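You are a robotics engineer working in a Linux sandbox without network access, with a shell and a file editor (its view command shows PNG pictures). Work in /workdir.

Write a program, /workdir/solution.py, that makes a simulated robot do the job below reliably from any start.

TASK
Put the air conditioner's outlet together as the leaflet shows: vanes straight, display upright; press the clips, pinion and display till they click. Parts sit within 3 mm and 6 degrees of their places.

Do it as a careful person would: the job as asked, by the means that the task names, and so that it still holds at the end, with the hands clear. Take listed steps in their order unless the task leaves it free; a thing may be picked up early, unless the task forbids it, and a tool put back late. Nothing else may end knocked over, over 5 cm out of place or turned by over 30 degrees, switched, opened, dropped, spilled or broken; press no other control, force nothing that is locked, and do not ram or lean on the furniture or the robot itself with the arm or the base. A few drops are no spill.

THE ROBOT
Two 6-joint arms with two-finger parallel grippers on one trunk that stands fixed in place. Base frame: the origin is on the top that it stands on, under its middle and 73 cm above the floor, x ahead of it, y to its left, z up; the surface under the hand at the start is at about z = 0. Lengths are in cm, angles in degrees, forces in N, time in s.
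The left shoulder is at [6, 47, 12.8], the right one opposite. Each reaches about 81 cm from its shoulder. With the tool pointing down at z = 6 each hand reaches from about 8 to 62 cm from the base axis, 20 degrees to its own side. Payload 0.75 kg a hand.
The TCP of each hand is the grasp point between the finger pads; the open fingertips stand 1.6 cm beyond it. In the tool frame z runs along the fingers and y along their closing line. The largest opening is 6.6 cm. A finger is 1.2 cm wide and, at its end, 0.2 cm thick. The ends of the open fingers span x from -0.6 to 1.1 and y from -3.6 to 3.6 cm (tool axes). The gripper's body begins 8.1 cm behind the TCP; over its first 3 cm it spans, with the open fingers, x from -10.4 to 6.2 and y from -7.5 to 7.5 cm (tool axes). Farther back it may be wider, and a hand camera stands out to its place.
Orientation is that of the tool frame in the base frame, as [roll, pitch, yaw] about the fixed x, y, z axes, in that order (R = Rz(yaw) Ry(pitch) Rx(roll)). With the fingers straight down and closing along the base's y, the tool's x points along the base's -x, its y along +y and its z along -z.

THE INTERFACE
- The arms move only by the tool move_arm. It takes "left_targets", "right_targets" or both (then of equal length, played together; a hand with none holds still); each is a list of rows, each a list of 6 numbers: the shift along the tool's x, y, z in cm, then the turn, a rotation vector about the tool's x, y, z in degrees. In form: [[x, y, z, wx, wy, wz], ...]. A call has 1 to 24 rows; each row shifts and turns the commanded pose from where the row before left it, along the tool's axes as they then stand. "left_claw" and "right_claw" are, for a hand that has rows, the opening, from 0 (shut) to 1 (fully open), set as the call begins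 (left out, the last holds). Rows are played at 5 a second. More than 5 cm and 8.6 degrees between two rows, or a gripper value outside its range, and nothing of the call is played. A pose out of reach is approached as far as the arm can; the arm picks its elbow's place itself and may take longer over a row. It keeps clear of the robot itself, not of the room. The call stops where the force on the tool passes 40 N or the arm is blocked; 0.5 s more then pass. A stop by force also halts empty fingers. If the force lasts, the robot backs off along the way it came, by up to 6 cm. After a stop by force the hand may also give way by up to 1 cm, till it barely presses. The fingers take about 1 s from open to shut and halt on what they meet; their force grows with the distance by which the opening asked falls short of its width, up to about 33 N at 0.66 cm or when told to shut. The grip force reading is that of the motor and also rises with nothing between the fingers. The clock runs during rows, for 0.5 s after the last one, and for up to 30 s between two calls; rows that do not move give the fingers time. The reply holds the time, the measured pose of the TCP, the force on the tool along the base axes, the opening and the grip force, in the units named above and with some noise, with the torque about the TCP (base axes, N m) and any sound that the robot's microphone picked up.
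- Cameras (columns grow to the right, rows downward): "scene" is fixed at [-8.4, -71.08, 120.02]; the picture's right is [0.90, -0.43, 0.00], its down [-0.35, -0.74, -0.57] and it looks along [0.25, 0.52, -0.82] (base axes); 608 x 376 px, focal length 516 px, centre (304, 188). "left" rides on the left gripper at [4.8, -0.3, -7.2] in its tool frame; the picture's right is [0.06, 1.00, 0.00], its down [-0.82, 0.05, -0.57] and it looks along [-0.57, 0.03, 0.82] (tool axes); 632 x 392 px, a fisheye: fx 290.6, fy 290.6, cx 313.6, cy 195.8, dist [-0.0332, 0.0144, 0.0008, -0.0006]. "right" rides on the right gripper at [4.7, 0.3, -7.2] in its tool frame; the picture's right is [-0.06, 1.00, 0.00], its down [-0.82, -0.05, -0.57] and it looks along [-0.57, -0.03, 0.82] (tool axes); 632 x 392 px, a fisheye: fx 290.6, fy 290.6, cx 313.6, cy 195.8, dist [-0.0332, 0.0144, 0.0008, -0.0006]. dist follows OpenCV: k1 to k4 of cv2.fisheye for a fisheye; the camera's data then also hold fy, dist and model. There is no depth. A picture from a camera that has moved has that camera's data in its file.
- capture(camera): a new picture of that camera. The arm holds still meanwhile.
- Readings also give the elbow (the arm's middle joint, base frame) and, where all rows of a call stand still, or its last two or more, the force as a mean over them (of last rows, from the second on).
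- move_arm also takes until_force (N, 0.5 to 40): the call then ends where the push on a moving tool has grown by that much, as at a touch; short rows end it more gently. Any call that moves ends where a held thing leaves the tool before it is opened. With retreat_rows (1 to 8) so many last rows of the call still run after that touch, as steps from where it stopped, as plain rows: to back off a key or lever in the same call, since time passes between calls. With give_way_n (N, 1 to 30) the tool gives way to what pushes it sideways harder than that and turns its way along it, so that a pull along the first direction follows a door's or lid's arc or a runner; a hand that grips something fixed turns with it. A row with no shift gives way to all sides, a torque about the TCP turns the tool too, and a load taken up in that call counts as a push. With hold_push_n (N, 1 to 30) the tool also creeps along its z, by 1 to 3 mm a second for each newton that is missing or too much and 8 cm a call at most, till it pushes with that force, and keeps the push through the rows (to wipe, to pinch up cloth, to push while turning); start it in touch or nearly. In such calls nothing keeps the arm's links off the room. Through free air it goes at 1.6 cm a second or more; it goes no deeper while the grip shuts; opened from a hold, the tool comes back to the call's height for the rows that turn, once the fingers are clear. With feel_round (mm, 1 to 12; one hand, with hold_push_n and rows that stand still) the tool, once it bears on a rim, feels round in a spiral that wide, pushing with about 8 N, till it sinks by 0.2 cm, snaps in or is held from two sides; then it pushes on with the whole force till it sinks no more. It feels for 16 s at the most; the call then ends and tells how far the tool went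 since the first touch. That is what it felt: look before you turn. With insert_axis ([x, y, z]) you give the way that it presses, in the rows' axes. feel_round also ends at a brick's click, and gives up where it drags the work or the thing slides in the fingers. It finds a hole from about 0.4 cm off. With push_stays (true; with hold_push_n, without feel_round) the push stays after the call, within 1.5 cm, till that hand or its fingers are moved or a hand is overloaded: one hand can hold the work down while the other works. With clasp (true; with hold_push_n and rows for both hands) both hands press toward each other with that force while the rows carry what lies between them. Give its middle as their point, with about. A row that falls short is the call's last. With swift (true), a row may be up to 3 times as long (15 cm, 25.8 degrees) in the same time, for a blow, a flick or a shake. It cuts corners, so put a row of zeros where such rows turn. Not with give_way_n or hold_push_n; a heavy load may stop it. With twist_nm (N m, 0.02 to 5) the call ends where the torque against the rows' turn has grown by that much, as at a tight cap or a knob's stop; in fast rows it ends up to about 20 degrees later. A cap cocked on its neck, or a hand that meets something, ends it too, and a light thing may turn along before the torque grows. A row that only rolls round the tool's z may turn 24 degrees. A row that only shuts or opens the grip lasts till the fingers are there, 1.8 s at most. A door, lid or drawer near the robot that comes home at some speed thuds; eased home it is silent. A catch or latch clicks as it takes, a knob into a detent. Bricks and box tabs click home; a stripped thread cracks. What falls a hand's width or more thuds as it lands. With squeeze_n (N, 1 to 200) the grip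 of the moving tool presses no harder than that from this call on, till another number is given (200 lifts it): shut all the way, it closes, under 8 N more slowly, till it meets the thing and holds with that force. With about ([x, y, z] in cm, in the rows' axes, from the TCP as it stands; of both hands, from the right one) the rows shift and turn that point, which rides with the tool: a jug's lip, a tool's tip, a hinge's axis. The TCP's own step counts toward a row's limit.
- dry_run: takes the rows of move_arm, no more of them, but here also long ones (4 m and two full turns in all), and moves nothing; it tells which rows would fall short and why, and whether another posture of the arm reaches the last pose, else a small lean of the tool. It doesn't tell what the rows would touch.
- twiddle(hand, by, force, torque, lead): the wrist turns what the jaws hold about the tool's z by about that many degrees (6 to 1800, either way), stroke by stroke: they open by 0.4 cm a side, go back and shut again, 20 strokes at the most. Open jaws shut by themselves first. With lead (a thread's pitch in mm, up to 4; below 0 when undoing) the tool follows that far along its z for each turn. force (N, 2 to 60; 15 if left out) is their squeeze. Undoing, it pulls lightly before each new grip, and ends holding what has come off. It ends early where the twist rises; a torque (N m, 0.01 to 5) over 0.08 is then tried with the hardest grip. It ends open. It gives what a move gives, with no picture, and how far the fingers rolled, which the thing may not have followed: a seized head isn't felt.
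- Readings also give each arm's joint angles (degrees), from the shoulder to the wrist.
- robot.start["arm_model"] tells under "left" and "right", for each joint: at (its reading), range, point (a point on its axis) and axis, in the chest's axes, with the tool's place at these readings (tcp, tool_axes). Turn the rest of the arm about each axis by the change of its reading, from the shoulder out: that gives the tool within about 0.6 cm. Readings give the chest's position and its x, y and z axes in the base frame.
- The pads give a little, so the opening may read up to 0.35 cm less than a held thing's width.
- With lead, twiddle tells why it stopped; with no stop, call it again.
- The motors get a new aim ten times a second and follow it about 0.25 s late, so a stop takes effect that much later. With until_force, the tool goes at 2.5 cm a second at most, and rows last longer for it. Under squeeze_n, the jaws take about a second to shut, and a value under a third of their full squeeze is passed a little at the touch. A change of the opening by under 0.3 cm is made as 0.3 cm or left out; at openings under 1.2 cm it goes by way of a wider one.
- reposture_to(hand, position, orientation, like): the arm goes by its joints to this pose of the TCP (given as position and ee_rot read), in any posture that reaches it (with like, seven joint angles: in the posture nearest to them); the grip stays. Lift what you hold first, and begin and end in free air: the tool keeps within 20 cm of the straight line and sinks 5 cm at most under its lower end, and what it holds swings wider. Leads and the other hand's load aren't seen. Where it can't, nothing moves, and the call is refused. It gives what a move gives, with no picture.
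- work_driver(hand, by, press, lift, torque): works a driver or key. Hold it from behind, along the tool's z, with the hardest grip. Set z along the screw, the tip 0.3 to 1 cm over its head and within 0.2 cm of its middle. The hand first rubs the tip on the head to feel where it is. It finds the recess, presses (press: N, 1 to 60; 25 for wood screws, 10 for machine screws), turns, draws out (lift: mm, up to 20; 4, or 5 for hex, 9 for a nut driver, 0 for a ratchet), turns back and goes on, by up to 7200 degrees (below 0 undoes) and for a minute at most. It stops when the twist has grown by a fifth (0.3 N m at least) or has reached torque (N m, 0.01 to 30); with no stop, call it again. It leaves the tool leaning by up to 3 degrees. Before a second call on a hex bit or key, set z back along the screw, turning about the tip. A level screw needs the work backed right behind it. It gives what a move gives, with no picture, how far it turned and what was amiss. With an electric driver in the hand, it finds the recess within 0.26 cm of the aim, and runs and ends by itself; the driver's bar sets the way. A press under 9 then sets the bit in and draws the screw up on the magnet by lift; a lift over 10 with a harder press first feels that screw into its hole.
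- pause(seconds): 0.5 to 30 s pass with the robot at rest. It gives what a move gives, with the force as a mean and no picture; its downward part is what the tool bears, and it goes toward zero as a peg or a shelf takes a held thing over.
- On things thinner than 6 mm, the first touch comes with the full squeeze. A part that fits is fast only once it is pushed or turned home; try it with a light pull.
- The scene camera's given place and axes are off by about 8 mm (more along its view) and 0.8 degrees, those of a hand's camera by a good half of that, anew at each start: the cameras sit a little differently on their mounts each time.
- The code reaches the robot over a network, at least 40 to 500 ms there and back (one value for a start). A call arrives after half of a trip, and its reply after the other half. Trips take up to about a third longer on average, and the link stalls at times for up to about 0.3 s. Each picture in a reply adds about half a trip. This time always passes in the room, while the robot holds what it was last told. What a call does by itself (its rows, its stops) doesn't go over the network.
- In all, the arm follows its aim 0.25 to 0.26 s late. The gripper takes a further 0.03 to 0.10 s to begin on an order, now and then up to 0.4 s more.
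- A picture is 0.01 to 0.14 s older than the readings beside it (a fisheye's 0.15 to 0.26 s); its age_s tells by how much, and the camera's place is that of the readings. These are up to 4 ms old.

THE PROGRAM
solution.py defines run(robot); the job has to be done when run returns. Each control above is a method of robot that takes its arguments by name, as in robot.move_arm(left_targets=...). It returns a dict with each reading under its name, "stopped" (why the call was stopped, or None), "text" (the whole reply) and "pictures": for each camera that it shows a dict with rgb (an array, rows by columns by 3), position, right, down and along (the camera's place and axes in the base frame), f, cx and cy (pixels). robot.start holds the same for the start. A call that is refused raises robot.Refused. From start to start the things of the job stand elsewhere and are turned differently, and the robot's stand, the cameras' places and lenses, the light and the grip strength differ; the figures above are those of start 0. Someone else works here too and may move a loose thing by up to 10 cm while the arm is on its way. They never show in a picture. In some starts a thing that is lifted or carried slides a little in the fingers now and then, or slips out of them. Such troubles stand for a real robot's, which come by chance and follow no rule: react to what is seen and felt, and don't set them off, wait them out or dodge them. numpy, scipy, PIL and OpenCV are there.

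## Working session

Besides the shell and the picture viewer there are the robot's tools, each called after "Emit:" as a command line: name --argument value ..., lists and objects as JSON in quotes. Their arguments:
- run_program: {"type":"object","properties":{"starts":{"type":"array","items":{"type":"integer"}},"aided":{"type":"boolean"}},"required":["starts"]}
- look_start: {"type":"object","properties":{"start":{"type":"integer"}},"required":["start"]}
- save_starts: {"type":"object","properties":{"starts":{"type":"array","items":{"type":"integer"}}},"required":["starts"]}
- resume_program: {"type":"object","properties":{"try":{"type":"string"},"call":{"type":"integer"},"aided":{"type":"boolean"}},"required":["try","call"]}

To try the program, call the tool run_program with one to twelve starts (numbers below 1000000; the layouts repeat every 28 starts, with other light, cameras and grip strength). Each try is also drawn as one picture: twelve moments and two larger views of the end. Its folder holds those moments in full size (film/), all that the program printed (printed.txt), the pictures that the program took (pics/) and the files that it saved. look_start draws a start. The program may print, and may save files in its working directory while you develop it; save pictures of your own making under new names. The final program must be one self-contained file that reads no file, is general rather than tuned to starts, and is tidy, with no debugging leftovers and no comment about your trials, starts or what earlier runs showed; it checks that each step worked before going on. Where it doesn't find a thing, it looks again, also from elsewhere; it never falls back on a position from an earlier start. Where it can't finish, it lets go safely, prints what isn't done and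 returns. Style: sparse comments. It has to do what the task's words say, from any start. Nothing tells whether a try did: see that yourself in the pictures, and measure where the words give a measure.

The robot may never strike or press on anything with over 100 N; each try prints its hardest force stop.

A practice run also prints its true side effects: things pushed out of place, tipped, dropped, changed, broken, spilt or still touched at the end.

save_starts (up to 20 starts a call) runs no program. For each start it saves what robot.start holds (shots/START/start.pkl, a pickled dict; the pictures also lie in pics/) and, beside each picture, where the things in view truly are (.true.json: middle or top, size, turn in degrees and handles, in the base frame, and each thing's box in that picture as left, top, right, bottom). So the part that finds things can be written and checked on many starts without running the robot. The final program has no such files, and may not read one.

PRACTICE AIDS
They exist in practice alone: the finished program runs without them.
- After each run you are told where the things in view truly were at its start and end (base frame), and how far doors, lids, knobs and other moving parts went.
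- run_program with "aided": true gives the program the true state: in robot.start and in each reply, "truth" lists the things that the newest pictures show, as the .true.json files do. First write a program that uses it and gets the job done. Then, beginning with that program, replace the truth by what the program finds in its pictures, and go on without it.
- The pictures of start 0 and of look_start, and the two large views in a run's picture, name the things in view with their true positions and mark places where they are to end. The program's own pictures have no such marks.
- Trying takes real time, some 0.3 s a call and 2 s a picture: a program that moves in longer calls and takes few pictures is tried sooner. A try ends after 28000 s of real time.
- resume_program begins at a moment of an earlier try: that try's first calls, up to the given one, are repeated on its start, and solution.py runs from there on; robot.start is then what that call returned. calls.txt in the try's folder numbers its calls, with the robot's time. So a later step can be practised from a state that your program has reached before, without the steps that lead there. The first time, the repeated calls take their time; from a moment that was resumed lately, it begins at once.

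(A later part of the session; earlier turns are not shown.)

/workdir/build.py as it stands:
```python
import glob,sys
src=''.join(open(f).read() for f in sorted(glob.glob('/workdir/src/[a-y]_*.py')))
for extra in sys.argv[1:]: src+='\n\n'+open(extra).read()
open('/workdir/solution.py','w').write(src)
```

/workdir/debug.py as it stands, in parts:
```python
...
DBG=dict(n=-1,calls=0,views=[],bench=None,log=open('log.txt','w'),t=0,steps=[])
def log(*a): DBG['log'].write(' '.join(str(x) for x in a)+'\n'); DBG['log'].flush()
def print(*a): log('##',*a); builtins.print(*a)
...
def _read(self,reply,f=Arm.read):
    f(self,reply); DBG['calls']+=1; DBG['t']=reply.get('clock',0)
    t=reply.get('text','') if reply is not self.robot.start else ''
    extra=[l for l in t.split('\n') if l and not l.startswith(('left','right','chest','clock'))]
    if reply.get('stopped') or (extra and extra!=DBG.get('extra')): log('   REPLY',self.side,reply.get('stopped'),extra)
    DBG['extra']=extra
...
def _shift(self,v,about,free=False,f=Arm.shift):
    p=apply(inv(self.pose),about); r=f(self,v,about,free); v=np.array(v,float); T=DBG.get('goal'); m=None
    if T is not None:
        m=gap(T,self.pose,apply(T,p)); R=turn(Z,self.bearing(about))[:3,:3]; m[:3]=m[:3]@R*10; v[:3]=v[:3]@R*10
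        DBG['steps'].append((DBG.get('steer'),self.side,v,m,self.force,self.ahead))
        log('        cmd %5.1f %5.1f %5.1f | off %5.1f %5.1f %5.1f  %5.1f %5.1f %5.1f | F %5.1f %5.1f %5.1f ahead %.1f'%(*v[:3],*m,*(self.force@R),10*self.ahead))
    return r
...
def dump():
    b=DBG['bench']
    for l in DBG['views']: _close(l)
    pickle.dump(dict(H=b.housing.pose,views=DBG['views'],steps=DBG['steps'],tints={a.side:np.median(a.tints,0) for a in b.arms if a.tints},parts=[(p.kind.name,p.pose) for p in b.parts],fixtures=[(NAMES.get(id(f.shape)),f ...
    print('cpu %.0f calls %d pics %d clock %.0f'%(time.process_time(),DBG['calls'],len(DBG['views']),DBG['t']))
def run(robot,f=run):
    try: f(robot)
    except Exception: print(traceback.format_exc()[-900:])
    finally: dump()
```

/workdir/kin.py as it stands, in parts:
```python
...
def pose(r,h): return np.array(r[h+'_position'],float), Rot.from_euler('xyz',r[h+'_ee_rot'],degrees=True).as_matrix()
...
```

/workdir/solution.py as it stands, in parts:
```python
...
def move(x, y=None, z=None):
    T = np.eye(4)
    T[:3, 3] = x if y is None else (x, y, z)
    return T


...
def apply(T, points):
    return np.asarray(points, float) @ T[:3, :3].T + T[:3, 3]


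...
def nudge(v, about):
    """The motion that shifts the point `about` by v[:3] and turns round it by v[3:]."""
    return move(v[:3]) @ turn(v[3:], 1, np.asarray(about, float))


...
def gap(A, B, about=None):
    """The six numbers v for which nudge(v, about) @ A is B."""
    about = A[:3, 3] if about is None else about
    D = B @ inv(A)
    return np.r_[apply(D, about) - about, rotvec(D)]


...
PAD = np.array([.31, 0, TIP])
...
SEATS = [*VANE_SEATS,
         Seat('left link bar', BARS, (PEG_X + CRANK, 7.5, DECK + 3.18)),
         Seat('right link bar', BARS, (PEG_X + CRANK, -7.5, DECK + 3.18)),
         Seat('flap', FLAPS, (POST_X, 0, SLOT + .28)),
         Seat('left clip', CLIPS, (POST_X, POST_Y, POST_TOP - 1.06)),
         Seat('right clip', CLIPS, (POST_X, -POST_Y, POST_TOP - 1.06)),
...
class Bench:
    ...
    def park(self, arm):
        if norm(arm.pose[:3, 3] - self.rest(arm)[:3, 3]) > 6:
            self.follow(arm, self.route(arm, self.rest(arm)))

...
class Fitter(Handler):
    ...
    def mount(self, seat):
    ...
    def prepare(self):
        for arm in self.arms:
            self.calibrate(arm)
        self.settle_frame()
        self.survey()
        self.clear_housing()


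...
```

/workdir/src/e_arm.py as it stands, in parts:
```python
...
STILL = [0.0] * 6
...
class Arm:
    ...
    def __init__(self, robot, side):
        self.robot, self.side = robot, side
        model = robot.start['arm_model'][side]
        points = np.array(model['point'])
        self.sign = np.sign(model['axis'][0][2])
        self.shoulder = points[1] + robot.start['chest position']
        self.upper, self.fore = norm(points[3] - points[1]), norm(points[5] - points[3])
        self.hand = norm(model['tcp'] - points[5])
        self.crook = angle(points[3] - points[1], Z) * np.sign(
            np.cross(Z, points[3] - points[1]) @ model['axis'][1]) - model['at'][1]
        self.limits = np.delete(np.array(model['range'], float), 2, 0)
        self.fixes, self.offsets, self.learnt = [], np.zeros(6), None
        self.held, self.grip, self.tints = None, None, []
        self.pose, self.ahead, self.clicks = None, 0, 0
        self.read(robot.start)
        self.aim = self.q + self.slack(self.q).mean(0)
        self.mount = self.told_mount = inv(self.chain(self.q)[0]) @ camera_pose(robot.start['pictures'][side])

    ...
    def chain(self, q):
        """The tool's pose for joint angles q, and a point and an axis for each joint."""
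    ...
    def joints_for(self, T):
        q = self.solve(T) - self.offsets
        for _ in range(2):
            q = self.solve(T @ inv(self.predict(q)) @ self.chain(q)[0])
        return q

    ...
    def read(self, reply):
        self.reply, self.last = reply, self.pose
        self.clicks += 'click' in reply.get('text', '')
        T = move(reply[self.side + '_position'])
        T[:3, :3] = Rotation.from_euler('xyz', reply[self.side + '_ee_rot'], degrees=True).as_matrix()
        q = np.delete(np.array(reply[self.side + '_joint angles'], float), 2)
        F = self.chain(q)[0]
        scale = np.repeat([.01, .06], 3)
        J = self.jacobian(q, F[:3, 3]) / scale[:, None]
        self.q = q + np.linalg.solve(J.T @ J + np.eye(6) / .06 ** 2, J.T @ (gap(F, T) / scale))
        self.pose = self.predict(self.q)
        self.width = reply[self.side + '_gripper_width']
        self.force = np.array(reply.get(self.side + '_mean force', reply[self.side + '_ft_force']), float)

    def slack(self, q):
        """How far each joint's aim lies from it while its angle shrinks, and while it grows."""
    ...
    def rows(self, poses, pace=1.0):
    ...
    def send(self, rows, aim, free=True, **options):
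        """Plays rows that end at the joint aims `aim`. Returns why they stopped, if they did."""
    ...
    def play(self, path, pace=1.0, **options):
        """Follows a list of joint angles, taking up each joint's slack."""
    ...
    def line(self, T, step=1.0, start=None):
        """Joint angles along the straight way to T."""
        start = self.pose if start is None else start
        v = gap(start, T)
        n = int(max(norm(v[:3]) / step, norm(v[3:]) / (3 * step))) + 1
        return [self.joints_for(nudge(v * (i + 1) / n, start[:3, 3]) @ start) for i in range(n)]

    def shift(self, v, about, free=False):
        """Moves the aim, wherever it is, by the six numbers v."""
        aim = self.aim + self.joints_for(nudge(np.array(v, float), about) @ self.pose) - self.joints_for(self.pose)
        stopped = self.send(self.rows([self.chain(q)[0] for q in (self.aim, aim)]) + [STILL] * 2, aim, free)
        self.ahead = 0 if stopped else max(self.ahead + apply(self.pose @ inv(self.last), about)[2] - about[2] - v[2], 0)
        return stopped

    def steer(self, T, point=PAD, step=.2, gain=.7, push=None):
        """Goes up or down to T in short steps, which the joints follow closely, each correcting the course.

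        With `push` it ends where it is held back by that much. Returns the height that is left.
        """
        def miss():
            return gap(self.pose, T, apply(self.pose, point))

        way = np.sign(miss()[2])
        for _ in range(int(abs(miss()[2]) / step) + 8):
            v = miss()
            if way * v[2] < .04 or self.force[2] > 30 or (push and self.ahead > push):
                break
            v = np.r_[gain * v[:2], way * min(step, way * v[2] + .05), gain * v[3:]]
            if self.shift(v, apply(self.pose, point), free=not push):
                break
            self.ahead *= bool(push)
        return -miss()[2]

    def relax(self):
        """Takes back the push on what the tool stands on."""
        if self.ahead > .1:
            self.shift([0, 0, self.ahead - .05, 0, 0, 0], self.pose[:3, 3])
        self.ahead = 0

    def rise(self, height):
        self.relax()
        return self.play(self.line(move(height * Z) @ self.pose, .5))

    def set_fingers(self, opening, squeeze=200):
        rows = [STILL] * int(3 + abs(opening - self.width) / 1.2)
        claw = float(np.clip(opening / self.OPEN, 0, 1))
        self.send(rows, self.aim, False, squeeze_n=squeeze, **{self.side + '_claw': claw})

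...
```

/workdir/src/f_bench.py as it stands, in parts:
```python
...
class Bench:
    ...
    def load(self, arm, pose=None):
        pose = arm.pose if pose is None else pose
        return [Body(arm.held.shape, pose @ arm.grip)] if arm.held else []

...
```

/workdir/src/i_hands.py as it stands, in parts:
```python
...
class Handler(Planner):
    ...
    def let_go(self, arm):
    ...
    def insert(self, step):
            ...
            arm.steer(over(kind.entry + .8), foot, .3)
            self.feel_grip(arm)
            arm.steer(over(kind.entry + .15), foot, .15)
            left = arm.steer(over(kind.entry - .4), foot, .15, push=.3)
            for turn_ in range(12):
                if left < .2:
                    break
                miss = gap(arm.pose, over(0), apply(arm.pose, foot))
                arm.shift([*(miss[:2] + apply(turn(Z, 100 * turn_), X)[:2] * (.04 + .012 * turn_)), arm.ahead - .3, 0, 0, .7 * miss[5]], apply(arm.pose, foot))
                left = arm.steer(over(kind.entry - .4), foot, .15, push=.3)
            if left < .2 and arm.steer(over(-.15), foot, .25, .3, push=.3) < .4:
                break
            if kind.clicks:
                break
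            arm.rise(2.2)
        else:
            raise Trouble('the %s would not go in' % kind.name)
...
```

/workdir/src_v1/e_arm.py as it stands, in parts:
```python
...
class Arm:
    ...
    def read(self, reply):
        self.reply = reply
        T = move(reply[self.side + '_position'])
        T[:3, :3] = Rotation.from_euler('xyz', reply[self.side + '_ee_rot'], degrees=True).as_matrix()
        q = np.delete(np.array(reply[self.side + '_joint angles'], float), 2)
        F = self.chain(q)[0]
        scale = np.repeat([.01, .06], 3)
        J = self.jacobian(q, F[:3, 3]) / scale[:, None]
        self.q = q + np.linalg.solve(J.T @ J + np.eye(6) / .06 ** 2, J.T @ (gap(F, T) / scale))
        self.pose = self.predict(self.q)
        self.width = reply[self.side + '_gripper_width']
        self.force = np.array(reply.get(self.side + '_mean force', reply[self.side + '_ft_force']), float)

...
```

```bash
cd /workdir && awk '/^PLAN/{n++} n==1' runs/019_start0/log.txt | cut -c1-170; echo ......;  tac runs/019_start0/log.txt | awk '{print} /^PLAN/{exit}' | tac | cut -c1-130 | awk '/> insert/{f=1} f' | head -90
```

```text
PLAN vane 1 t273 c124 left from [25.2 30.5  3.5] lean (0, 0) w 0.24 -> [27.8 15.3  0.8] lean (0, 0) slop 0 up 0 SEAT
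[54 l c127 H 0.85 d[0.11 0.16 0.49]]
     check VANE 0.68 sup 0.79 shown 1.00 [ 0.01  0.   -0.01 -0.29 -0.05 -0.18] [25.25 30.46  3.6 ]
     fingers 2.04 -> 1.99 f 0 moved [ 0.   0.2 -1.9]
      steer step 0.35 push None from [-0.4 -1.   8.  -0.1  0.2 -0.1]
        cmd   0.2   0.7  -3.5 | off   1.8  -0.5   8.0   -0.5  -0.2  -0.1 | F  -1.9  -0.6  -0.3 ahead 3.5
        cmd  -1.3   0.3  -3.5 | off   3.8   0.3   7.9   -0.6  -0.7  -0.1 | F   2.6   0.1   4.2 ahead 3.4
        cmd  -2.6  -0.2  -3.5 | off   1.6   0.3   4.0   -0.5  -0.5   0.5 | F   1.2   0.1   6.0 ahead 0.0
        cmd  -1.1  -0.2  -3.5 | off   0.4  -0.4  -0.3    0.3   0.0   0.0 | F   1.2   0.5   4.8 ahead 0.0
      steer step 0.3 push 0.3 from [ 0.4 -0.4 25.6  0.3  0.   0. ]
        cmd  -0.2   0.3  -3.0 | off  -0.4  -0.8  22.8    0.0  -0.1  -0.0 | F   2.7  -0.7   5.2 ahead 0.3
        cmd   0.3   0.6  -3.0 | off  -0.1   0.1  19.6   -0.1  -0.2   0.1 | F   1.6  -0.6   5.0 ahead 0.0
        cmd   0.1  -0.1  -3.0 | off   0.3   0.1  16.6    0.1   0.0   0.1 | F   1.6  -0.3   5.8 ahead 0.0
        cmd  -0.2  -0.1  -3.0 | off  -0.3   0.2  14.5    0.1   0.0   0.1 | F   1.4  -0.7   5.8 ahead 0.9
        cmd   0.2  -0.1  -3.0 | off  -0.4   0.4  11.2    0.1   0.0   0.1 | F   1.8  -1.1   5.5 ahead 0.7
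        cmd   0.3  -0.3  -3.0 | off   0.1   0.8   7.7    0.0  -0.2  -0.1 | F   1.8  -0.2   5.5 ahead 0.1
        cmd  -0.0  -0.6  -3.0 | off  -0.5   0.5   4.6   -0.0   0.2  -0.3 | F   0.2  -0.3   4.3 ahead 0.0
        cmd   0.4  -0.4  -3.0 | off   0.1   0.4   2.0    0.0   0.3  -0.1 | F   0.1   0.5   4.8 ahead 0.4
        cmd  -0.1  -0.3  -2.5 | off   0.9  -0.3  -1.4   -0.0  -0.0   0.2 | F   2.0   0.4   5.5 ahead 0.0
     fingers 0.00 -> 0.14 f 33 moved [-0.4  0.2 -0.4]
   > rise
      steer step 0.4 push None from [  0.    0.2 -22.2   0.   -0.1  -0.1]
        cmd  -0.0  -0.1   4.0 | off   0.4   0.2 -19.0    0.0  -0.1  -0.1 | F  -0.5  -0.4  -8.6 ahead 0.0
        cmd  -0.3  -0.1   4.0 | off  -0.6  -0.1 -14.1   -0.0  -0.0  -0.1 | F   0.5   1.1  -8.1 ahead 0.9
        cmd   0.4   0.1   4.0 | off  -1.3  -0.3 -10.1    0.1   0.0   0.5 | F  -0.1   1.0  -8.5 ahead 0.0
        cmd   0.9   0.2   4.0 | off   0.7  -1.0  -6.3    0.1   0.0   0.2 | F   0.8   0.3  -8.1 ahead 0.0
        cmd  -0.5   0.7   4.0 | off  -0.5  -0.8  -1.6    0.1   0.0  -0.2 | F   0.5  -0.5  -8.2 ahead 0.6
        cmd   0.3   0.6   2.1 | off  -0.3   0.6   0.1    0.0   0.0  -0.2 | F   0.4  -0.8  -8.6 ahead 0.0
[55 l c151 H 0.87 d[-0.52  0.02  0.19]]
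     grip 0.65 [-0.   -0.01 -0.   -0.5   0.09 -0.56] w 0.14
   > insert
[56 l c153 H 0.75 d[-0.12  0.2   0.31]]
     grip 0.63 [-0.02  0.    0.05 -0.03  0.21 -0.12] w 0.14
      steer step 0.3 push None from [1.  0.3 6.5 0.1 0.  0.2]
        cmd  -0.7  -0.2  -3.0 | off  -0.3  -0.1   2.2   -0.1  -0.0  -0.7 | F   2.8  -0.3   4.9 ahead 0.0
        cmd   0.2   0.1  -2.7 | off  -0.1   0.7   0.5    0.1  -0.1  -0.1 | F   2.4   0.3   5.3 ahead 1.0
        cmd   0.1  -0.5  -1.0 | off  -0.6  -0.7  -1.1    0.1   0.2  -0.0 | F  -0.5  -0.2   3.5 ahead 0.0
[57 l c158 H 0.74 d[0.13 0.11 0.21]]
     grip 0.65 [-0.    0.   -0.01  0.01  0.04 -0.07] w 0.14
      steer step 0.15 push None from [-0.6 -0.6  5.8  0.1  0.3  0. ]
        cmd   0.4   0.4  -1.5 | off  -0.2  -0.1   4.1    0.2   0.1   0.1 | F   2.5   0.1   5.0 ahead 0.0
        cmd   0.2   0.1  -1.5 | off   0.5  -0.3   2.7   -0.1   0.0   0.1 | F   2.8   0.5   5.0 ahead 0.2
        cmd  -0.3   0.2  -1.5 | off   0.2  -0.2   1.1   -0.1  -0.1   0.3 | F   2.6   0.4   5.6 ahead 0.0
        cmd  -0.1   0.1  -1.5 | off  -0.1  -0.1   0.2    0.0  -0.2   0.2 | F   3.0   0.7   5.0 ahead 0.6
      steer step 0.15 push 0.3 from [-0.1 -0.1  5.7  0.  -0.2  0.2]
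        cmd   0.0   0.0  -1.5 | off  -0.7  -1.1   3.3    0.1   0.2  -0.3 | F  -1.7   0.1   3.8 ahead 0.0
        cmd   0.5   0.8  -1.5 | off  -0.3  -0.8   2.7    0.0   0.1  -0.5 | F   0.9  -0.3   4.5 ahead 0.9
        cmd   0.2   0.5  -1.5 | off  -0.3   0.0   0.6    0.2   0.1  -0.0 | F   0.8   0.4   5.1 ahead 0.3
        cmd   0.2  -0.0  -1.1 | off   0.5   0.1  -1.6   -0.1  -0.1  -0.0 | F   4.1  -0.6   3.8 ahead 0.0
      steer step 0.25 push 0.3 from [ 0.5  0.1 12.8 -0.1 -0.1 -0. ]
        cmd  -0.1  -0.0  -2.5 | off   0.3  -0.1  11.5   -0.2  -0.2  -0.1 | F   1.8  -0.5   5.4 ahead 1.2
        cmd  -0.1   0.0  -2.5 | off   0.4  -0.2   8.8   -0.2  -0.2  -0.1 | F   1.4  -0.4   5.3 ahead 1.1
        cmd  -0.1   0.1  -2.5 | off   0.3  -0.1   5.9   -0.2  -0.2  -0.1 | F   1.4  -0.7   5.7 ahead 0.6
        cmd  -0.1   0.0  -2.5 | off  -0.3  -0.2   1.9    0.1   0.1   0.2 | F  -5.1   0.0   2.3 ahead 0.0
        cmd   0.1   0.1  -2.4 | off  -0.2  -0.4   1.9    0.1   0.2   0.0 | F  -0.7  -0.8   6.5 ahead 2.4
        cmd   0.0   0.1  -2.4 | off   0.7  -0.4   1.7   -0.1   0.1  -0.0 | F  -1.5  -0.9  10.8 ahead 4.5
   > let_go
        cmd   0.0   0.0   4.0 | off   0.7  -0.1   1.7   -0.1   0.1  -0.0 | F   0.1  -0.7   3.1 ahead 0.6
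     fingers 1.24 -> 1.23 f 0 moved [ 0.3  0.4 -0.1]
   > rise
     fingers 6.60 -> 6.58 f 0 moved [-0.2 -0.9  2.1]
[58 l c177 H 0.76 d[ 0.07  0.2  -0.06]]
     check VANE 0.51 sup 0.59 shown 1.00 [ 0.02  0.02  0.01 -0.26  0.08 -0.62] [29.08 15.24  3.58]
     check VANE 0.12 sup 0.36 shown 1.00 [-0.31  0.1  -0.02  0.18  0.02 -2.17] [28.74 15.24  3.39]
ERROR vane 1 0.07 0.7 [ 0.04 -0.05  0.04 -0.33  0.15 -0.63]
## done vane 1 177
......
   > insert
[80 l c403 H 0.81 d[0.61 0.08 0.37]]
     grip 0.65 [-0.01  0.01  0.01  0.21 -0.05  0.33] w 0.14
      steer step 0.3 push None from [ 0.7  1.2  5.9  0.1  0.1 -0.2]
        cmd  -0.5  -0.8  -3.0 | off  -1.3   0.8   1.5    0.4   0.3  -0.0 | F   6.4   0.3   4.1 ahead 0.0
        cmd   0.9  -0.5  -2.0 | off  -1.1   0.6  -3.1    0.1   0.1   0.0 | F   9.5   0.3   3.6 ahead 0.0
[81 l c407 H 0.78 d[0.3  0.28 0.07]]
     grip 0.63 [-0.01  0.    0.05  0.   -0.09 -0.18] w 0.14
      steer step 0.15 push None from [-1.2  1.1  2.9  0.1  0.   0.3]
        cmd   0.8  -0.8  -1.5 | off  -1.2   0.3   2.5    0.2   0.1   0.2 | F  -2.9   0.5   1.8 ahead 1.1
        cmd   0.8  -0.2  -1.5 | off  -0.3   0.1   2.5    0.0  -0.0   0.2 | F  -4.2   0.3   2.2 ahead 1.6
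        cmd   0.2  -0.0  -1.5 | off   0.0  -0.2   0.8    0.1  -0.1   0.1 | F  -7.1   0.5   1.9 ahead 0.0
        cmd  -0.0   0.1  -1.3 | off   1.3  -0.7   0.4   -0.2  -0.2   0.1 | F   3.7   0.1   4.0 ahead 0.9
      steer step 0.15 push 0.3 from [ 1.3 -0.7  5.9 -0.2 -0.2  0.1]
        cmd  -0.9   0.5  -1.5 | off   0.4  -0.5   3.0   -0.1  -0.2   0.0 | F   6.8  -0.0   4.0 ahead 0.0
        cmd  -0.3   0.3  -1.5 | off   0.2  -0.5   2.3   -0.0  -0.2  -0.3 | F   2.8  -0.2   3.8 ahead 0.8
        cmd  -0.1   0.3  -1.5 | off  -0.6  -0.4  -1.4   -0.1   0.0  -0.2 | F   0.4  -0.4   1.9 ahead 0.0
      steer step 0.25 push 0.3 from [-0.6 -0.4 13.  -0.1  0.  -0.2]
        cmd   0.2   0.1  -2.5 | off  -0.6  -0.0  12.5   -0.1   0.0  -0.2 | F -10.3   0.7   1.1 ahead 2.1
        cmd   0.2   0.0  -2.5 | off  -0.3  -0.3  11.2   -0.1   0.1  -0.2 | F  -4.3   0.2   2.9 ahead 3.3
   > rise
        cmd   0.0   0.0   2.8 | off  -0.4  -0.2  11.1   -0.1   0.1  -0.2 | F  -3.0   0.3   0.8 ahead 0.4
[82 l c419 H 0.81 d[0.01 0.26 0.22]]
     grip 0.64 [-0.    0.    0.01  0.19 -0.09  0.19] w 0.14
      steer step 0.3 push None from [-0.   0.3  6.1 -0.1  0.   0.3]
        cmd   0.0  -0.2  -3.0 | off   0.4   0.1   5.2   -0.1   0.0   0.3 | F -11.9   0.1   0.7 ahead 2.1
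        cmd  -0.3  -0.1  -3.0 | off   1.6   1.0   4.8   -0.3  -0.2   0.1 | F   3.3   0.1   4.1 ahead 2.6
        cmd  -1.2  -0.7  -3.0 | off   2.1   0.8   1.8   -0.5  -0.3   0.0 | F   3.7   0.4   4.9 ahead 0.0
        cmd  -1.4  -0.5  -2.3 | off   0.2   0.7  -2.1    0.1  -0.0  -0.2 | F  -8.0   0.2   0.3 ahead 0.0
[83 l c425 H 0.79 d[0.3  0.08 0.28]]
     grip 0.65 [-0.   -0.    0.04 -0.22 -0.16 -0.23] w 0.14
      steer step 0.15 push None from [ 0.3  1.1  4.3  0.3 -0.2  0.1]
        cmd  -0.2  -0.8  -1.5 | off   0.2   0.8   4.0    0.4  -0.2   0.0 | F   1.7   0.4   3.4 ahead 1.2
        cmd  -0.2  -0.6  -1.5 | off   0.1  -0.4   0.8    0.2   0.0   0.1 | F   7.8  -0.2   4.1 ahead 0.0
        cmd  -0.1   0.3  -1.3 | off   0.3  -0.4  -0.3    0.1   0.0   0.1 | F   7.6   0.3   4.1 ahead 0.2
      steer step 0.15 push 0.3 from [ 0.3 -0.4  5.2  0.1  0.   0.1]
        cmd  -0.2   0.3  -1.5 | off  -0.4  -0.2   1.0   -0.1   0.3  -0.3 | F  13.9   0.0   3.3 ahead 0.0
        cmd   0.3   0.2  -1.5 | off  -0.5   0.3  -0.3   -0.1   0.1  -0.3 | F  10.2   0.1   3.4 ahead 0.2
      steer step 0.25 push 0.3 from [-0.5  0.3 14.1 -0.1  0.1 -0.3]
        cmd   0.1  -0.1  -2.5 | off  -0.4   0.2  11.8   -0.2   0.1  -0.2 | F  12.6   0.4   3.1 ahead 0.4
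        cmd   0.1  -0.1  -2.5 | off  -0.4  -0.1  10.9   -0.2   0.0  -0.1 | F   8.1   0.3   4.0 ahead 2.0
        cmd   0.1   0.0  -2.5 | off  -0.2  -0.2  10.4   -0.3  -0.1  -0.2 | F   1.9   0.2   4.2 ahead 4.0
   > rise
        cmd   0.0   0.0   3.5 | off  -0.7  -0.2  10.2   -0.2   0.0   0.4 | F  -1.2   0.7   0.0 ahead 0.3
[84 l c436 H 0.80 d[-0.02  0.26 -0.02]]
     grip 0.62 [-0.01 -0.   -0.01  0.13  0.22  0.04] w 0.14
      steer step 0.3 push None from [-0.7  0.4  5.  -0.1  0.2  0.4]
        cmd   0.5  -0.3  -3.0 | off   0.9   0.5   5.3   -0.3  -0.0   0.3 | F  -1.5  -0.0   0.6 ahead 3.3
        cmd  -0.6  -0.4  -3.0 | off   0.8   0.1   5.2   -0.2  -0.3   0.1 | F  -8.0   0.1   0.4 ahead 2.8
        cmd  -0.5  -0.0  -3.0 | off   1.2  -0.1   4.6   -0.3  -0.3  -0.2 | F  -1.7   0.2   3.0 ahead 2.4
        cmd  -0.8   0.0  -3.0 | off   1.7  -0.1   2.2   -0.4  -0.3  -0.2 | F   3.8  -0.2   4.8 ahead 0.6
        cmd  -1.2   0.0  -2.7 | off   0.6  -1.0  -0.9   -0.2   0.0  -0.2 | F   1.6  -0.6   4.7 ahead 0.0
[85 l c443 H 0.81 d[0.07 0.13 0.11]]
     grip 0.63 [-0.01 -0.01  0.06 -0.36 -0.13 -0.61] w 0.14
      steer step 0.15 push None from [ 0.4 -0.7  5.1  0.2 -0.1  0.4]
        cmd  -0.3   0.5  -1.5 | off   0.9  -0.4   4.2    0.1  -0.2   0.3 | F   2.3  -0.4   4.9 ahead 0.6
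        cmd  -0.7   0.3  -1.5 | off   0.5  -0.1   2.6    0.2   0.2  -0.3 | F  -0.6  -0.2   3.2 ahead 0.0
        cmd  -0.3   0.0  -1.5 | off  -1.3   0.0   0.3    0.4   0.3  -0.3 | F   4.3  -0.7   4.1 ahead 0.0
      steer step 0.15 push 0.3 from [-1.3  0.   5.8  0.4  0.3 -0.3]
        cmd   0.9  -0.0  -1.5 | off  -0.2   0.4   0.0    0.0   0.0   0.2 | F   7.6  -0.2   4.1 ahead 0.0
      steer step 0.25 push 0.3 from [-0.2  0.4 14.4  0.   0.   0.2]
        cmd   0.1  -0.1  -2.5 | off  -0.3   0.4  11.9   -0.1  -0.0   0.2 | F  12.0  -0.2   3.3 ahead 0.0
        cmd   0.1  -0.1  -2.5 | off  -0.3   0.3  10.6   -0.2  -0.1   0.2 | F  12.1  -0.4   3.0 ahead 1.2
        cmd   0.1  -0.1  -2.5 | off  -0.3   0.4  10.3   -0.1  -0.1   0.2 | F  -2.8  -0.3   3.0 ahead 3.4
   > rise
        cmd   0.0   0.0   2.9 | off  -0.4   0.4  10.2   -0.1  -0.1   0.2 | F -10.8   0.0  -0.9 ahead 0.4
[86 l c453 H 0.80 d[-0.13  0.15  0.12]]
     grip 0.67 [ 0.    0.   -0.01  0.15  0.01  0.45] w 0.14
      steer step 0.3 push None from [-0.6  0.4  5.6 -0.2 -0.1 -0.1]
        cmd   0.4  -0.3  -3.0 | off  -0.6   0.7   1.8    0.0   0.0   0.2 | F -13.1  -0.0  -0.6 ahead 0.0
        cmd   0.4  -0.5  -2.3 | off  -0.5   1.2   0.5    0.2  -0.0   0.2 | F -13.2   0.5  -0.3 ahead 1.0
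        cmd   0.3  -0.8  -1.0 | off   1.2   1.2  -0.4   -0.1  -0.2  -0.0 | F  -8.2   0.1   1.0 ahead 0.1
[87 l c458 H 0.80 d[0.17 0.23 0.21]]
     grip 0.66 [ 0.01  0.01  0.02  0.17 -0.22  0.27] w 0.14
      steer step 0.15 push None from [ 1.   1.5  6.1 -0.3 -0.4 -0.3]
        cmd  -0.7  -1.0  -1.5 | off   0.2   0.1   3.3    0.0   0.1  -0.3 | F -12.8   0.3  -0.8 ahead 0.0
        cmd  -0.1  -0.1  -1.5 | off   0.4   0.0   2.9    0.0   0.1  -0.2 | F -14.0   0.6  -0.3 ahead 1.1
        cmd  -0.3  -0.0  -1.5 | off   0.8  -0.0   2.0    0.0   0.1  -0.2 | F  -8.7   0.6   1.5 ahead 0.6
        cmd  -0.5   0.0  -1.5 | off   2.4   0.0   0.3   -0.3  -0.2   0.3 | F   6.3   0.3   4.3 ahead 0.0
      steer step 0.15 push 0.3 from [ 2.4  0.   5.8 -0.3 -0.2  0.3]
        cmd  -1.7  -0.0  -1.5 | off   0.8  -0.3   4.2   -0.1   0.0   0.2 | F   7.8   0.2   4.1 ahead 0.0
        cmd  -0.5   0.2  -1.5 | off   0.3  -0.3   1.9   -0.1   0.0   0.2 | F   8.5  -0.1   3.6 ahead 0.0
        cmd  -0.2   0.2  -1.5 | off  -0.1  -0.5   0.7   -0.1   0.0   0.2 | F  10.1   0.2   3.2 ahead 0.3
        cmd   0.1   0.4  -1.2 | off  -0.1  -0.4   0.6   -0.1   0.0  -0.1 | F  -7.3   0.2   0.1 ahead 1.4
        cmd   0.1   0.3  -1.1 | off  -0.2  -0.4   0.4   -0.0   0.0  -0.1 | F  -4.7   0.2   1.6 ahead 2.3
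      steer step 0.25 push 0.3 from [-0.2 -0.4 14.8 -0.   0.  -0.1]
        cmd   0.1   0.1  -2.5 | off   0.0  -0.2  14.0   -0.1   0.0  -0.2 | F   4.4  -0.1   4.7 ahead 3.9
   > rise
        cmd   0.0   0.0   3.4 | off  -0.3  -0.0  13.8   -0.1   0.0  -0.2 | F  -3.8   0.2  -0.1 ahead 0.3
## the vane would not go in
```

```bash
cd /workdir && grep -h REPLY runs/019_start*/log.txt | sort | uniq -c | sort -rn | head; for s in 0 9 21; do echo start $s; grep -B12 "could not get round" runs/019_start$s/log.txt | grep -v "^--" | cut -c1-110 | head -28; done; grep -h -E "^PLAN|^ERROR|check" runs/019_start21/log.txt | cut -c1-140 | head -70
```

```text
start 0
        cmd  -2.1   0.3  -3.5 | off   2.9   0.1   4.7   -0.8  -0.4   0.1 | F   1.8  -0.8   4.9 ahead 2.6
        cmd  -2.0  -0.1  -3.5 | off   1.4   1.0   0.8   -0.0   0.0   0.2 | F   1.0   0.5   5.0 ahead 0.0
        cmd  -0.9  -0.7  -1.3 | off  -0.4   0.4  -1.0    0.1   0.2   0.2 | F   2.8   0.7   5.1 ahead 0.0
      steer step 0.3 push 0.3 from [-0.4  0.4 24.8  0.1  0.2  0.2]
        cmd   0.3  -0.3  -3.0 | off   0.4   0.3  22.7   -0.0  -0.1   0.2 | F   1.3   0.7   5.7 ahead 0.9
        cmd  -0.3  -0.2  -3.0 | off  -0.0   0.0  18.1    0.1   0.0   0.0 | F   0.6   0.9   5.4 ahead 0.0
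        cmd   0.0  -0.0  -3.0 | off   0.3  -0.3  15.4    0.0  -0.1  -0.1 | F   1.7   0.5   6.0 ahead 0.3
        cmd  -0.2   0.2  -3.0 | off   0.6  -0.4  13.3    0.0  -0.1  -0.1 | F   1.6   0.3   5.6 ahead 1.2
        cmd  -0.5   0.3  -3.0 | off  -0.3  -0.4  11.0    0.0  -0.1  -0.1 | F   1.6   0.2   6.0 ahead 1.9
        cmd   0.2   0.3  -3.0 | off   0.1  -0.2   9.2    0.0  -0.2  -0.1 | F   1.4   0.0   5.9 ahead 3.0
   > rise
        cmd   0.0   0.0   2.5 | off  -0.4  -0.3   9.1    0.1  -0.0  -0.1 | F   0.5   0.0   0.1 ahead 0.4
## the fingers could not get round the vane
start 9
start 21
        cmd  -2.6   0.5  -3.5 | off   2.6  -1.3   4.5   -0.6  -0.4  -0.3 | F   6.6  -0.4   3.2 ahead 2.6
        cmd  -1.8   0.9  -3.5 | off   0.2  -1.2   1.6   -0.5  -0.2   0.0 | F   5.6  -0.2   3.7 ahead 0.6
        cmd  -0.2   0.9  -2.1 | off  -0.1  -1.0   0.4   -0.4  -0.1   0.0 | F   0.8  -0.7   3.3 ahead 0.9
        cmd   0.1   0.7  -0.9 | off  -1.2   0.5  -1.6    0.2   0.1  -0.2 | F  -5.2  -0.1   0.2 ahead 0.0
      steer step 0.3 push 0.3 from [-1.2  0.5 24.2  0.2  0.1 -0.2]
        cmd   0.9  -0.4  -3.0 | off  -0.6   1.0  22.6    0.3   0.1   0.2 | F  -1.7  -0.3   3.5 ahead 1.3
        cmd   0.4  -0.7  -3.0 | off   2.1   0.4  20.4   -0.3  -0.4   0.2 | F   1.4   0.1   5.5 ahead 2.2
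        cmd  -1.5  -0.3  -3.0 | off   0.1   0.2  17.6   -0.1  -0.2   0.2 | F   1.9   0.2   5.6 ahead 2.4
        cmd  -0.0  -0.1  -3.0 | off  -0.4   0.2  15.0    0.1   0.1  -0.0 | F   1.9   0.6   5.7 ahead 2.8
        cmd   0.3  -0.1  -3.0 | off  -0.1   0.2  12.4    0.1   0.1  -0.1 | F   2.0   0.3   5.7 ahead 3.2
   > rise
        cmd   0.0   0.0   2.7 | off  -0.3   0.2  12.1    0.2   0.2  -0.1 | F  -0.8   0.0   2.3 ahead 0.2
## the fingers could not get round the vane
        cmd   0.1   0.2  -1.8 | off  -0.8  -0.3  -1.1   -0.2  -0.1  -0.2 | F  -2.0  -0.2   2.7 ahead 0.0
      steer step 0.3 push 0.3 from [-0.8 -0.3 24.8 -0.2 -0.1 -0.2]
        cmd   0.6   0.2  -3.0 | off  -1.4   0.3  20.7    0.3   0.5  -0.0 | F  -3.4  -0.6   2.5 ahead 0.0
        cmd   1.0  -0.2  -3.0 | off   1.2   0.8  19.3   -0.0  -0.0  -0.0 | F  -0.5  -0.2   4.1 ahead 1.5
        cmd  -0.9  -0.6  -3.0 | off   0.5   0.5  17.5   -0.1  -0.1   0.1 | F   2.3   0.6   5.5 ahead 2.7
        cmd  -0.3  -0.4  -3.0 | off   0.3  -0.8  14.6   -0.1  -0.1   0.1 | F   2.0   0.8   5.7 ahead 2.8
        cmd  -0.2   0.5  -3.0 | off  -0.3  -0.5  11.7   -0.1  -0.2   0.1 | F   1.7   0.1   5.5 ahead 3.0
        cmd   0.2   0.4  -3.0 | off   0.3  -0.7   8.0   -0.1  -0.2   0.1 | F   2.1   0.0   5.8 ahead 2.3
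        cmd  -0.2   0.5  -3.0 | off  -0.1  -0.5   5.7    0.1   0.1   0.0 | F   0.3  -0.3   4.3 ahead 3.0
        cmd   0.1   0.4  -3.0 | off   0.6   0.4   3.2    0.1   0.1  -0.0 | F   2.0  -0.2   5.3 ahead 3.5
   > rise
        cmd   0.0   0.0   3.0 | off  -0.9   0.5   3.0    0.4   0.5   0.0 | F   1.9  -0.4  -1.3 ahead 0.3
## the fingers could not get round the vane
        cmd   0.2   0.1  -1.1 | off  -0.4  -0.1   0.5    0.2  -0.1   0.3 | F  -7.6  -0.3  -2.2 ahead 1.0
        cmd   0.3   0.1  -1.0 | off  -0.5  -0.2   0.7    0.1  -0.0   0.3 | F -15.0  -0.4  -2.3 ahead 1.2
     check CLIP 0.64 sup 0.95 shown 1.00 [-0.   -0.16 -0.07  0.32  0.23  0.82] [ 61.53 -29.55   0.51]
     check BAR 0.78 sup 0.92 shown 1.00 [ 0.02  0.06 -0.34  2.9   5.67 -0.14] [ 19.66 -31.78   0.35]
PLAN vane 1 t340 c139 left from [31.8 27.   3.6] lean (0, 0) w 0.24 -> [28.8 10.6  0.8] lean (0, 0) slop 0 up 0 SEAT
     check VANE 0.68 sup 0.78 shown 1.00 [-0.   -0.    0.01 -0.19  0.05 -0.15] [31.83 26.97  3.63]
PLAN vane 1 t372 c157 left from [31.8 27.   3.6] lean (0, 0) w 0.24 -> [28.8 10.6  0.8] lean (0, 0) slop 0 up 0 SEAT
     check VANE 0.71 sup 0.81 shown 1.00 [-0.01 -0.    0.   -0.13 -0.04 -0.01] [31.83 26.95  3.61]
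PLAN vane 1 t402 c176 left from [31.8 27.   3.6] lean (0, 0) w 0.24 -> [28.8 10.6  0.8] lean (0, 0) slop 0 up 0 SEAT
     check VANE 0.69 sup 0.79 shown 1.00 [-0.   -0.    0.    0.03 -0.04  0.01] [31.84 26.96  3.62]
     check VANE 0.60 sup 0.68 shown 1.00 [-0.    0.01  0.03 -0.11  0.11 -1.25] [29.97 10.55  3.64]
     check VANE 0.13 sup 0.36 shown 1.00 [-0.31  0.07 -0.02 -0.12  0.1  -4.87] [29.68 10.55  3.39]
ERROR vane 1 0.10 1.3 [-0.03 -0.01  0.1  -0.26  0.1  -1.23]
PLAN vane 2 t479 c228 left from [23.  27.   3.6] lean (0, 0) w 0.24 -> [28.8  7.1  0.8] lean (0, 0) slop 0 up 0 SEAT
     check VANE 0.69 sup 0.80 shown 1.00 [ 0.    0.   -0.   -0.11  0.07 -0.1 ] [23.01 26.96  3.62]
     check VANE 0.57 sup 0.65 shown 1.00 [-0.01  0.    0.   -0.19  0.17 -0.8 ] [29.99  7.02  3.58]
     check VANE 0.13 sup 0.17 shown 1.00 [-0.01  0.04 -0.   -0.05  0.    0.51] [29.9   9.16  3.41]
     check VANE 0.21 sup 0.25 shown 0.71 [ 0.18  0.19  0.01 -0.01 -0.02 -1.08] [30.46  9.37  1.41]
     check VANE 0.21 sup 0.25 shown 0.73 [-0.34 -0.16 -0.02  0.1  -0.02 -7.79] [30.79  9.46  1.38]
ERROR vane 2 0.07 0.8 [ 0.02 -0.05  0.04 -0.34  0.08 -0.77]
PLAN vane 3 t560 c281 left from [31.8 31.2  3.6] lean (0, 0) w 0.24 -> [28.7  3.6  0.8] lean (0, 0) slop 0 up 0 SEAT
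     check VANE 0.62 sup 0.72 shown 1.00 [ 0.02 -0.    0.01 -0.17  0.06 -0.15] [31.87 31.34  3.62]
     check VANE 0.65 sup 0.72 shown 1.00 [-0.01  0.02 -0.    0.05  0.07 -0.58] [29.95  3.53  3.61]
ERROR vane 3 0.09 0.6 [ 0.03 -0.03  0.06  0.04 -0.17 -0.57]
PLAN vane 4 t642 c334 left from [23.1 31.4  3.6] lean (0, 0) w 0.24 -> [28.7  0.1  0.8] lean (0, 0) slop 0 up 0 SEAT
     check VANE 0.67 sup 0.79 shown 1.00 [ 0.02  0.01  0.   -0.27  0.19 -0.21] [23.03 31.42  3.61]
     check VANE 0.57 sup 0.64 shown 1.00 [-0.01 -0.01 -0.01  0.12 -0.   -0.61] [29.88  0.07  3.57]
     check VANE 0.20 sup 0.24 shown 0.70 [ 0.05 -0.03 -0.   -0.05  0.07 -2.13] [30.05  3.98  1.39]
     check VANE 0.13 sup 0.16 shown 0.66 [ 0.19  0.07  0.01  0.05  0.03 -6.83] [29.88  4.08  1.41]
     check VANE 0.11 sup 0.14 shown 0.66 [ 0.08  0.23  0.01  0.07  0.01 -6.31] [29.74  4.18  1.41]
ERROR vane 4 0.03 0.9 [-0.01  0.03  0.03  0.21  0.07 -0.91]
PLAN vane 8 t820 c457 left from [31.8 35.5  3.6] lean (0, 0) w 0.24 -> [28.7 -4.4  0.8] lean (0, 0) slop 0 up 0 peg
     check VANE 0.64 sup 0.74 shown 1.00 [-0.01 -0.01  0.03 -0.23  0.11 -0.04] [31.83 35.59  3.62]
     check VANE 0.57 sup 0.65 shown 1.00 [ 0.02  0.02 -0.01  0.08 -0.01 -0.92] [29.87 -4.44  3.6 ]
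     check VANE 0.08 sup 0.15 shown 0.41 [-0.29  0.42  0.   -0.02  0.   -1.5 ] [30.59  1.67  1.4 ]
     check VANE 0.13 sup 0.34 shown 0.30 [ 0.28  0.06  0.   -0.01  0.   -1.83] [30.62  3.    1.4 ]
     check VANE 0.15 sup 0.41 shown 1.00 [ 0.38  0.03  0.01  0.45  0.09 -6.13] [27.93 -4.41  3.42]
PLAN vane 8 t966 c554 right from [29.9 -4.4  3.6] lean (0, 0) w 0.24 -> [ 28.5 -14.9   0.8] lean (0, 0) slop 0 up 0 SEAT
     check VANE 0.63 sup 0.74 shown 1.00 [ 0.    0.02 -0.    0.02  0.18  0.03] [29.87 -4.42  3.6 ]
     check VANE 0.69 sup 0.78 shown 1.00 [-0.01  0.02  0.02 -0.34  0.23  0.21] [ 29.75 -14.87   3.62]
ERROR vane 8 0.10 0.3 [ 0.01  0.04  0.08 -0.08  0.04  0.26]
PLAN vane 7 t1053 c608 left from [23.  35.7  3.6] lean (0, 0) w 0.24 -> [28.7 -4.4  0.8] lean (0, 0) slop 0 up 0 peg
     check VANE 0.61 sup 0.73 shown 1.00 [ 0.01 -0.01  0.02 -0.29  0.09 -0.3 ] [23.09 35.66  3.65]
     check VANE 0.09 sup 0.22 shown 0.85 [0.67 0.15 0.02 0.31 0.19 0.5 ] [16.53 50.57  2.76]
     check VANE 0.53 sup 0.61 shown 1.00 [ 0.01  0.01 -0.   -0.3   0.02 -1.04] [29.84 -4.42  3.61]
     check VANE 0.19 sup 0.26 shown 1.00 [ 0.47  0.13  0.04  0.11  0.43 -5.58] [30.99 -4.11  3.24]
     check VANE 0.14 sup 0.38 shown 0.29 [ 0.13  0.06  0.   -0.01 -0.02  0.98] [30.59  2.97  1.4 ]
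     check VANE 0.05 sup 0.17 shown 0.23 [ 0.32  0.01  0.02 -0.03  0.12  6.41] [ 33.67 -14.37   1.42]
PLAN vane 7 t1201 c706 right from [29.8 -4.4  3.6] lean (0, 0) w 0.24 -> [ 28.6 -11.4   0.8] lean (0, 0) slop 0 up 0 SEAT
     check VANE 0.54 sup 0.66 shown 1.00 [ 0.    0.02 -0.01  0.39 -0.08  0.35] [29.84 -4.41  3.61]
     check VANE 0.08 sup 0.11 shown 0.69 [-0.16  0.06 -0.01 -0.03 -0.03  6.37] [32.32 -2.05  1.38]
     check VANE 0.03 sup 0.11 shown 0.21 [ 0.11  0.64  0.03 -0.03  0.07 -3.79] [31.15  2.23  1.42]
     check VANE 0.02 sup 0.08 shown 0.25 [ 0.01 -0.04  0.    0.01  0.01 -0.06] [ 32.04 -13.46   1.4 ]
PLAN vane 7 t1243 c728 right from [29.8 -4.4  3.6] lean (0, 0) w 0.24 -> [ 28.6 -11.4   0.8] lean (0, 0) slop 0 up 0 SEAT
     check VANE 0.56 sup 0.68 shown 1.00 [ 0.01 -0.   -0.01  0.08 -0.07  0.03] [29.85 -4.41  3.6 ]
     check VANE 0.08 sup 0.20 shown 0.32 [-0.54  0.5  -0.01  0.1  -0.01  0.63] [30.12  1.85  1.38]
     check VANE 0.08 sup 0.19 shown 0.34 [ 0.03  0.7   0.02  0.02  0.08 -2.4 ] [30.06  1.79  1.42]
     check VANE 0.05 sup 0.20 shown 0.21 [ 0.   -0.47  0.05  0.09  0.25 14.13] [ 31.44 -15.52   1.44]
PLAN vane 7 t1261 c739 right from [29.8 -4.4  3.6] lean (0, 0) w 0.24 -> [ 28.6 -11.4   0.8] lean (0, 0) slop 0 up 0 SEAT
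     check VANE 0.63 sup 0.75 shown 1.00 [-0.   -0.   -0.01 -0.24  0.05 -0.22] [29.85 -4.41  3.59]
     check VANE 0.54 sup 0.61 shown 1.00 [-0.02 -0.02 -0.01 -0.18  0.11  0.09] [ 29.76 -11.39   3.61]
     check VANE 0.07 sup 0.18 shown 0.91 [ 0.04  0.41 -0.01  0.09 -0.22 -4.58] [ 28.21 -13.26   3.4 ]
     check VANE 0.13 sup 0.34 shown 1.00 [ 0.47 -0.03  0.02 -0.5  -0.31  2.63] [ 27.83 -11.38   3.43]
ERROR vane 7 0.08 0.3 [-0.01  0.02  0.07 -0.3  -0.12 -0.05]
PLAN vane 6 t1346 c797 left from [31.9 39.8  3.6] lean (25, 0) w 0.24 -> [28.6 -7.9  0.8] lean (25, 0) slop 0 up 0 SEAT
     check VANE 0.64 sup 0.81 shown 1.00 [-0.02 -0.01  0.02 -0.26 -0.23 -0.19] [31.85 39.77  3.64]
```

```bash
cd /workdir && python3 - <<'EOF'
import pickle
s=pickle.load(open('shots/0/start.pkl','rb')); print(list(s.keys())); print(s.get('text','')[:1500])
EOF
grep -rh "mean" runs/018_start0/printed.txt runs/017_start0/printed.txt | head -3
```

```text
['stopped', 'text', 'clock', 'left_position', 'left_ee_rot', 'left_ft_force', 'left_moment', 'left_gripper_width', 'left_gripper_force', 'left_joint angles', 'left_elbow', 'right_position', 'right_ee_rot', 'right_ft_force', 'right_moment', 'right_gripper_width', 'right_gripper_force', 'right_joint angles', 'right_elbow', 'chest position', 'chest axes', 'pictures', 'arm_model']
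clock: 0.0
left_position: [32.63, 13.26, 22.3]
left_ee_rot: [179.4, -0.6, 179.7]
left_ft_force: [-0.8, 0.4, -1.0]
left_moment: [0.03, 0.03, 0.0]
left_gripper_width: 6.61
left_gripper_force: 0.1
left_joint angles: [51.7, 14.6, 0.0, 71.7, 0.2, 94.6, 51.4]
left_elbow: [14.29, 36.49, 40.3]
right_position: [33.72, -10.4, 22.24]
right_ee_rot: [-179.3, -0.5, -179.8]
right_ft_force: [0.7, -0.3, 0.7]
right_moment: [-0.03, 0.07, 0.01]
right_gripper_width: 6.61
right_gripper_force: 0.1
right_joint angles: [52.9, 21.4, 0.0, 61.6, 0.0, 97.9, 52.6]
right_elbow: [15.91, -33.89, 38.59]
chest position: [0.0, -0.01, 12.81]
chest axes: [[1.0, -0.0002, 0.0], [0.0002, 1.0, 0.0], [0.0, 0.0, 1.0]]
```

```bash
cd /workdir && python3 - <<'EOF'
p='src/e_arm.py'; s=open(p).read()
a=s.index('    def shift('); b=s.index('    def set_fingers')
s=s[:a]+'''    def shift(self, v, about, free=False):
        """Moves the aim, wherever it is, by the six numbers v."""
        aim = self.aim + self.joints_for(nudge(np.array(v, float), about) @ self.pose) - self.joints_for(self.pose)
        return self.send(self.rows([self.chain(q)[0] for q in (self.aim, aim)]) + [STILL] * 2, aim, free)

    @property
    def burden(self):
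        """The upward force on the tool that would account for the shoulder's torque."""
        origin, axis = self.chain(self.q)[1][1]
        lever = np.cross(axis, self.pose[:3, 3] - origin)
        return (lever @ self.force + 100 * axis @ self.moment) / lever[2]

    @property
    def push(self):
        return self.burden - np.percentile(self.drags[-20:], 70)

    def steer(self, T, point=PAD, step=.2, gain=.7, push=None):
        """Goes up or down to T in short steps, which the joints follow closely, each correcting the course.

        With `push` it ends where it is held back by that force. Returns the height that is left.
        """
        def miss():
            return gap(self.pose, T, apply(self.pose, point))

        way = np.sign(miss()[2])
        for _ in range(int(abs(miss()[2]) / step) + 10):
            v = miss()
            if way * v[2] < .04 or self.push > (push or 15):
                break
            if self.shift(np.r_[gain * v[:2], way * min(step, way * v[2] + .05), gain * v[3:]], apply(self.pose, point), not push):
                break
            if not push and miss()[2] - v[2] > .1:
                self.drags.append(self.burden)
        return -miss()[2]

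    def relax(self):
        """Takes back the push on what the tool stands on."""
        for _ in range(4):
            if self.push > 0:
                self.shift([0, 0, (self.push + 1) / 27, 0, 0, 0], self.pose[:3, 3])

    def rise(self, height):
        self.relax()
        return self.play(self.line(move(height * Z) @ self.pose, .5))

'''+s[b:]
s=s.replace("self.pose, self.ahead, self.clicks = None, 0, 0","self.drags, self.clicks = [6.0], 0")
s=s.replace("self.reply, self.last = reply, self.pose","self.reply = reply")
s=s.replace("""_ft_force']), float)
""","""_ft_force']), float)
        self.moment = np.array(reply[self.side + '_moment'], float)
""")
open(p,'w').write(s)
p='src/i_hands.py'; s=open(p).read()
s=s.replace("push=.3","push=4").replace("push=.2","push=2.5").replace("arm.ahead - .3","(arm.push - 4) / 27")
open(p,'w').write(s)
p='debug.py'; s=open(p).read()
s=s.replace("self.force,self.ahead))","self.force,self.push))").replace("ahead %.1f'%(*v[:3],*m,*(self.force@R),10*self.ahead)","b %.1f push %.1f'%(*v[:3],*m,*(self.force@R),self.burden,self.push)")
s=s.replace("    t=reply.get('text','') if","    DBG.setdefault('reads',[]).append((self.side,self.q,getattr(self,'aim',self.q),self.force,self.moment,self.pose,DBG['calls']))\n    if DBG['calls']==130: log(list(reply.keys()))\n    t=reply.get('text','') if")
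s=s.replace("steps=DBG['steps'],","steps=DBG['steps'],reads=DBG['reads'],")
s=s.replace("print(traceback.format_exc()[-900:])","log(traceback.format_exc()); print(traceback.format_exc()[-250:])")
open(p,'w').write(s)
EOF
cat > tmp/t6.py <<'EOF'
def run(robot):
    b=Fitter(robot); b.prepare()
    for i in (10,11,12,13,14,15):
        try: b.mount(SEATS[i]); print('done',SEATS[i].name,DBG['calls'])
        except Trouble as t:
            print(t)
            for arm in b.arms:
                if arm.held: b.let_go(arm)
    for arm in b.arms: b.park(arm)
EOF
python3 build.py tmp/t6.py debug.py && python3 -c "import ast;ast.parse(open('solution.py').read())"
```

```text
(no output)
```

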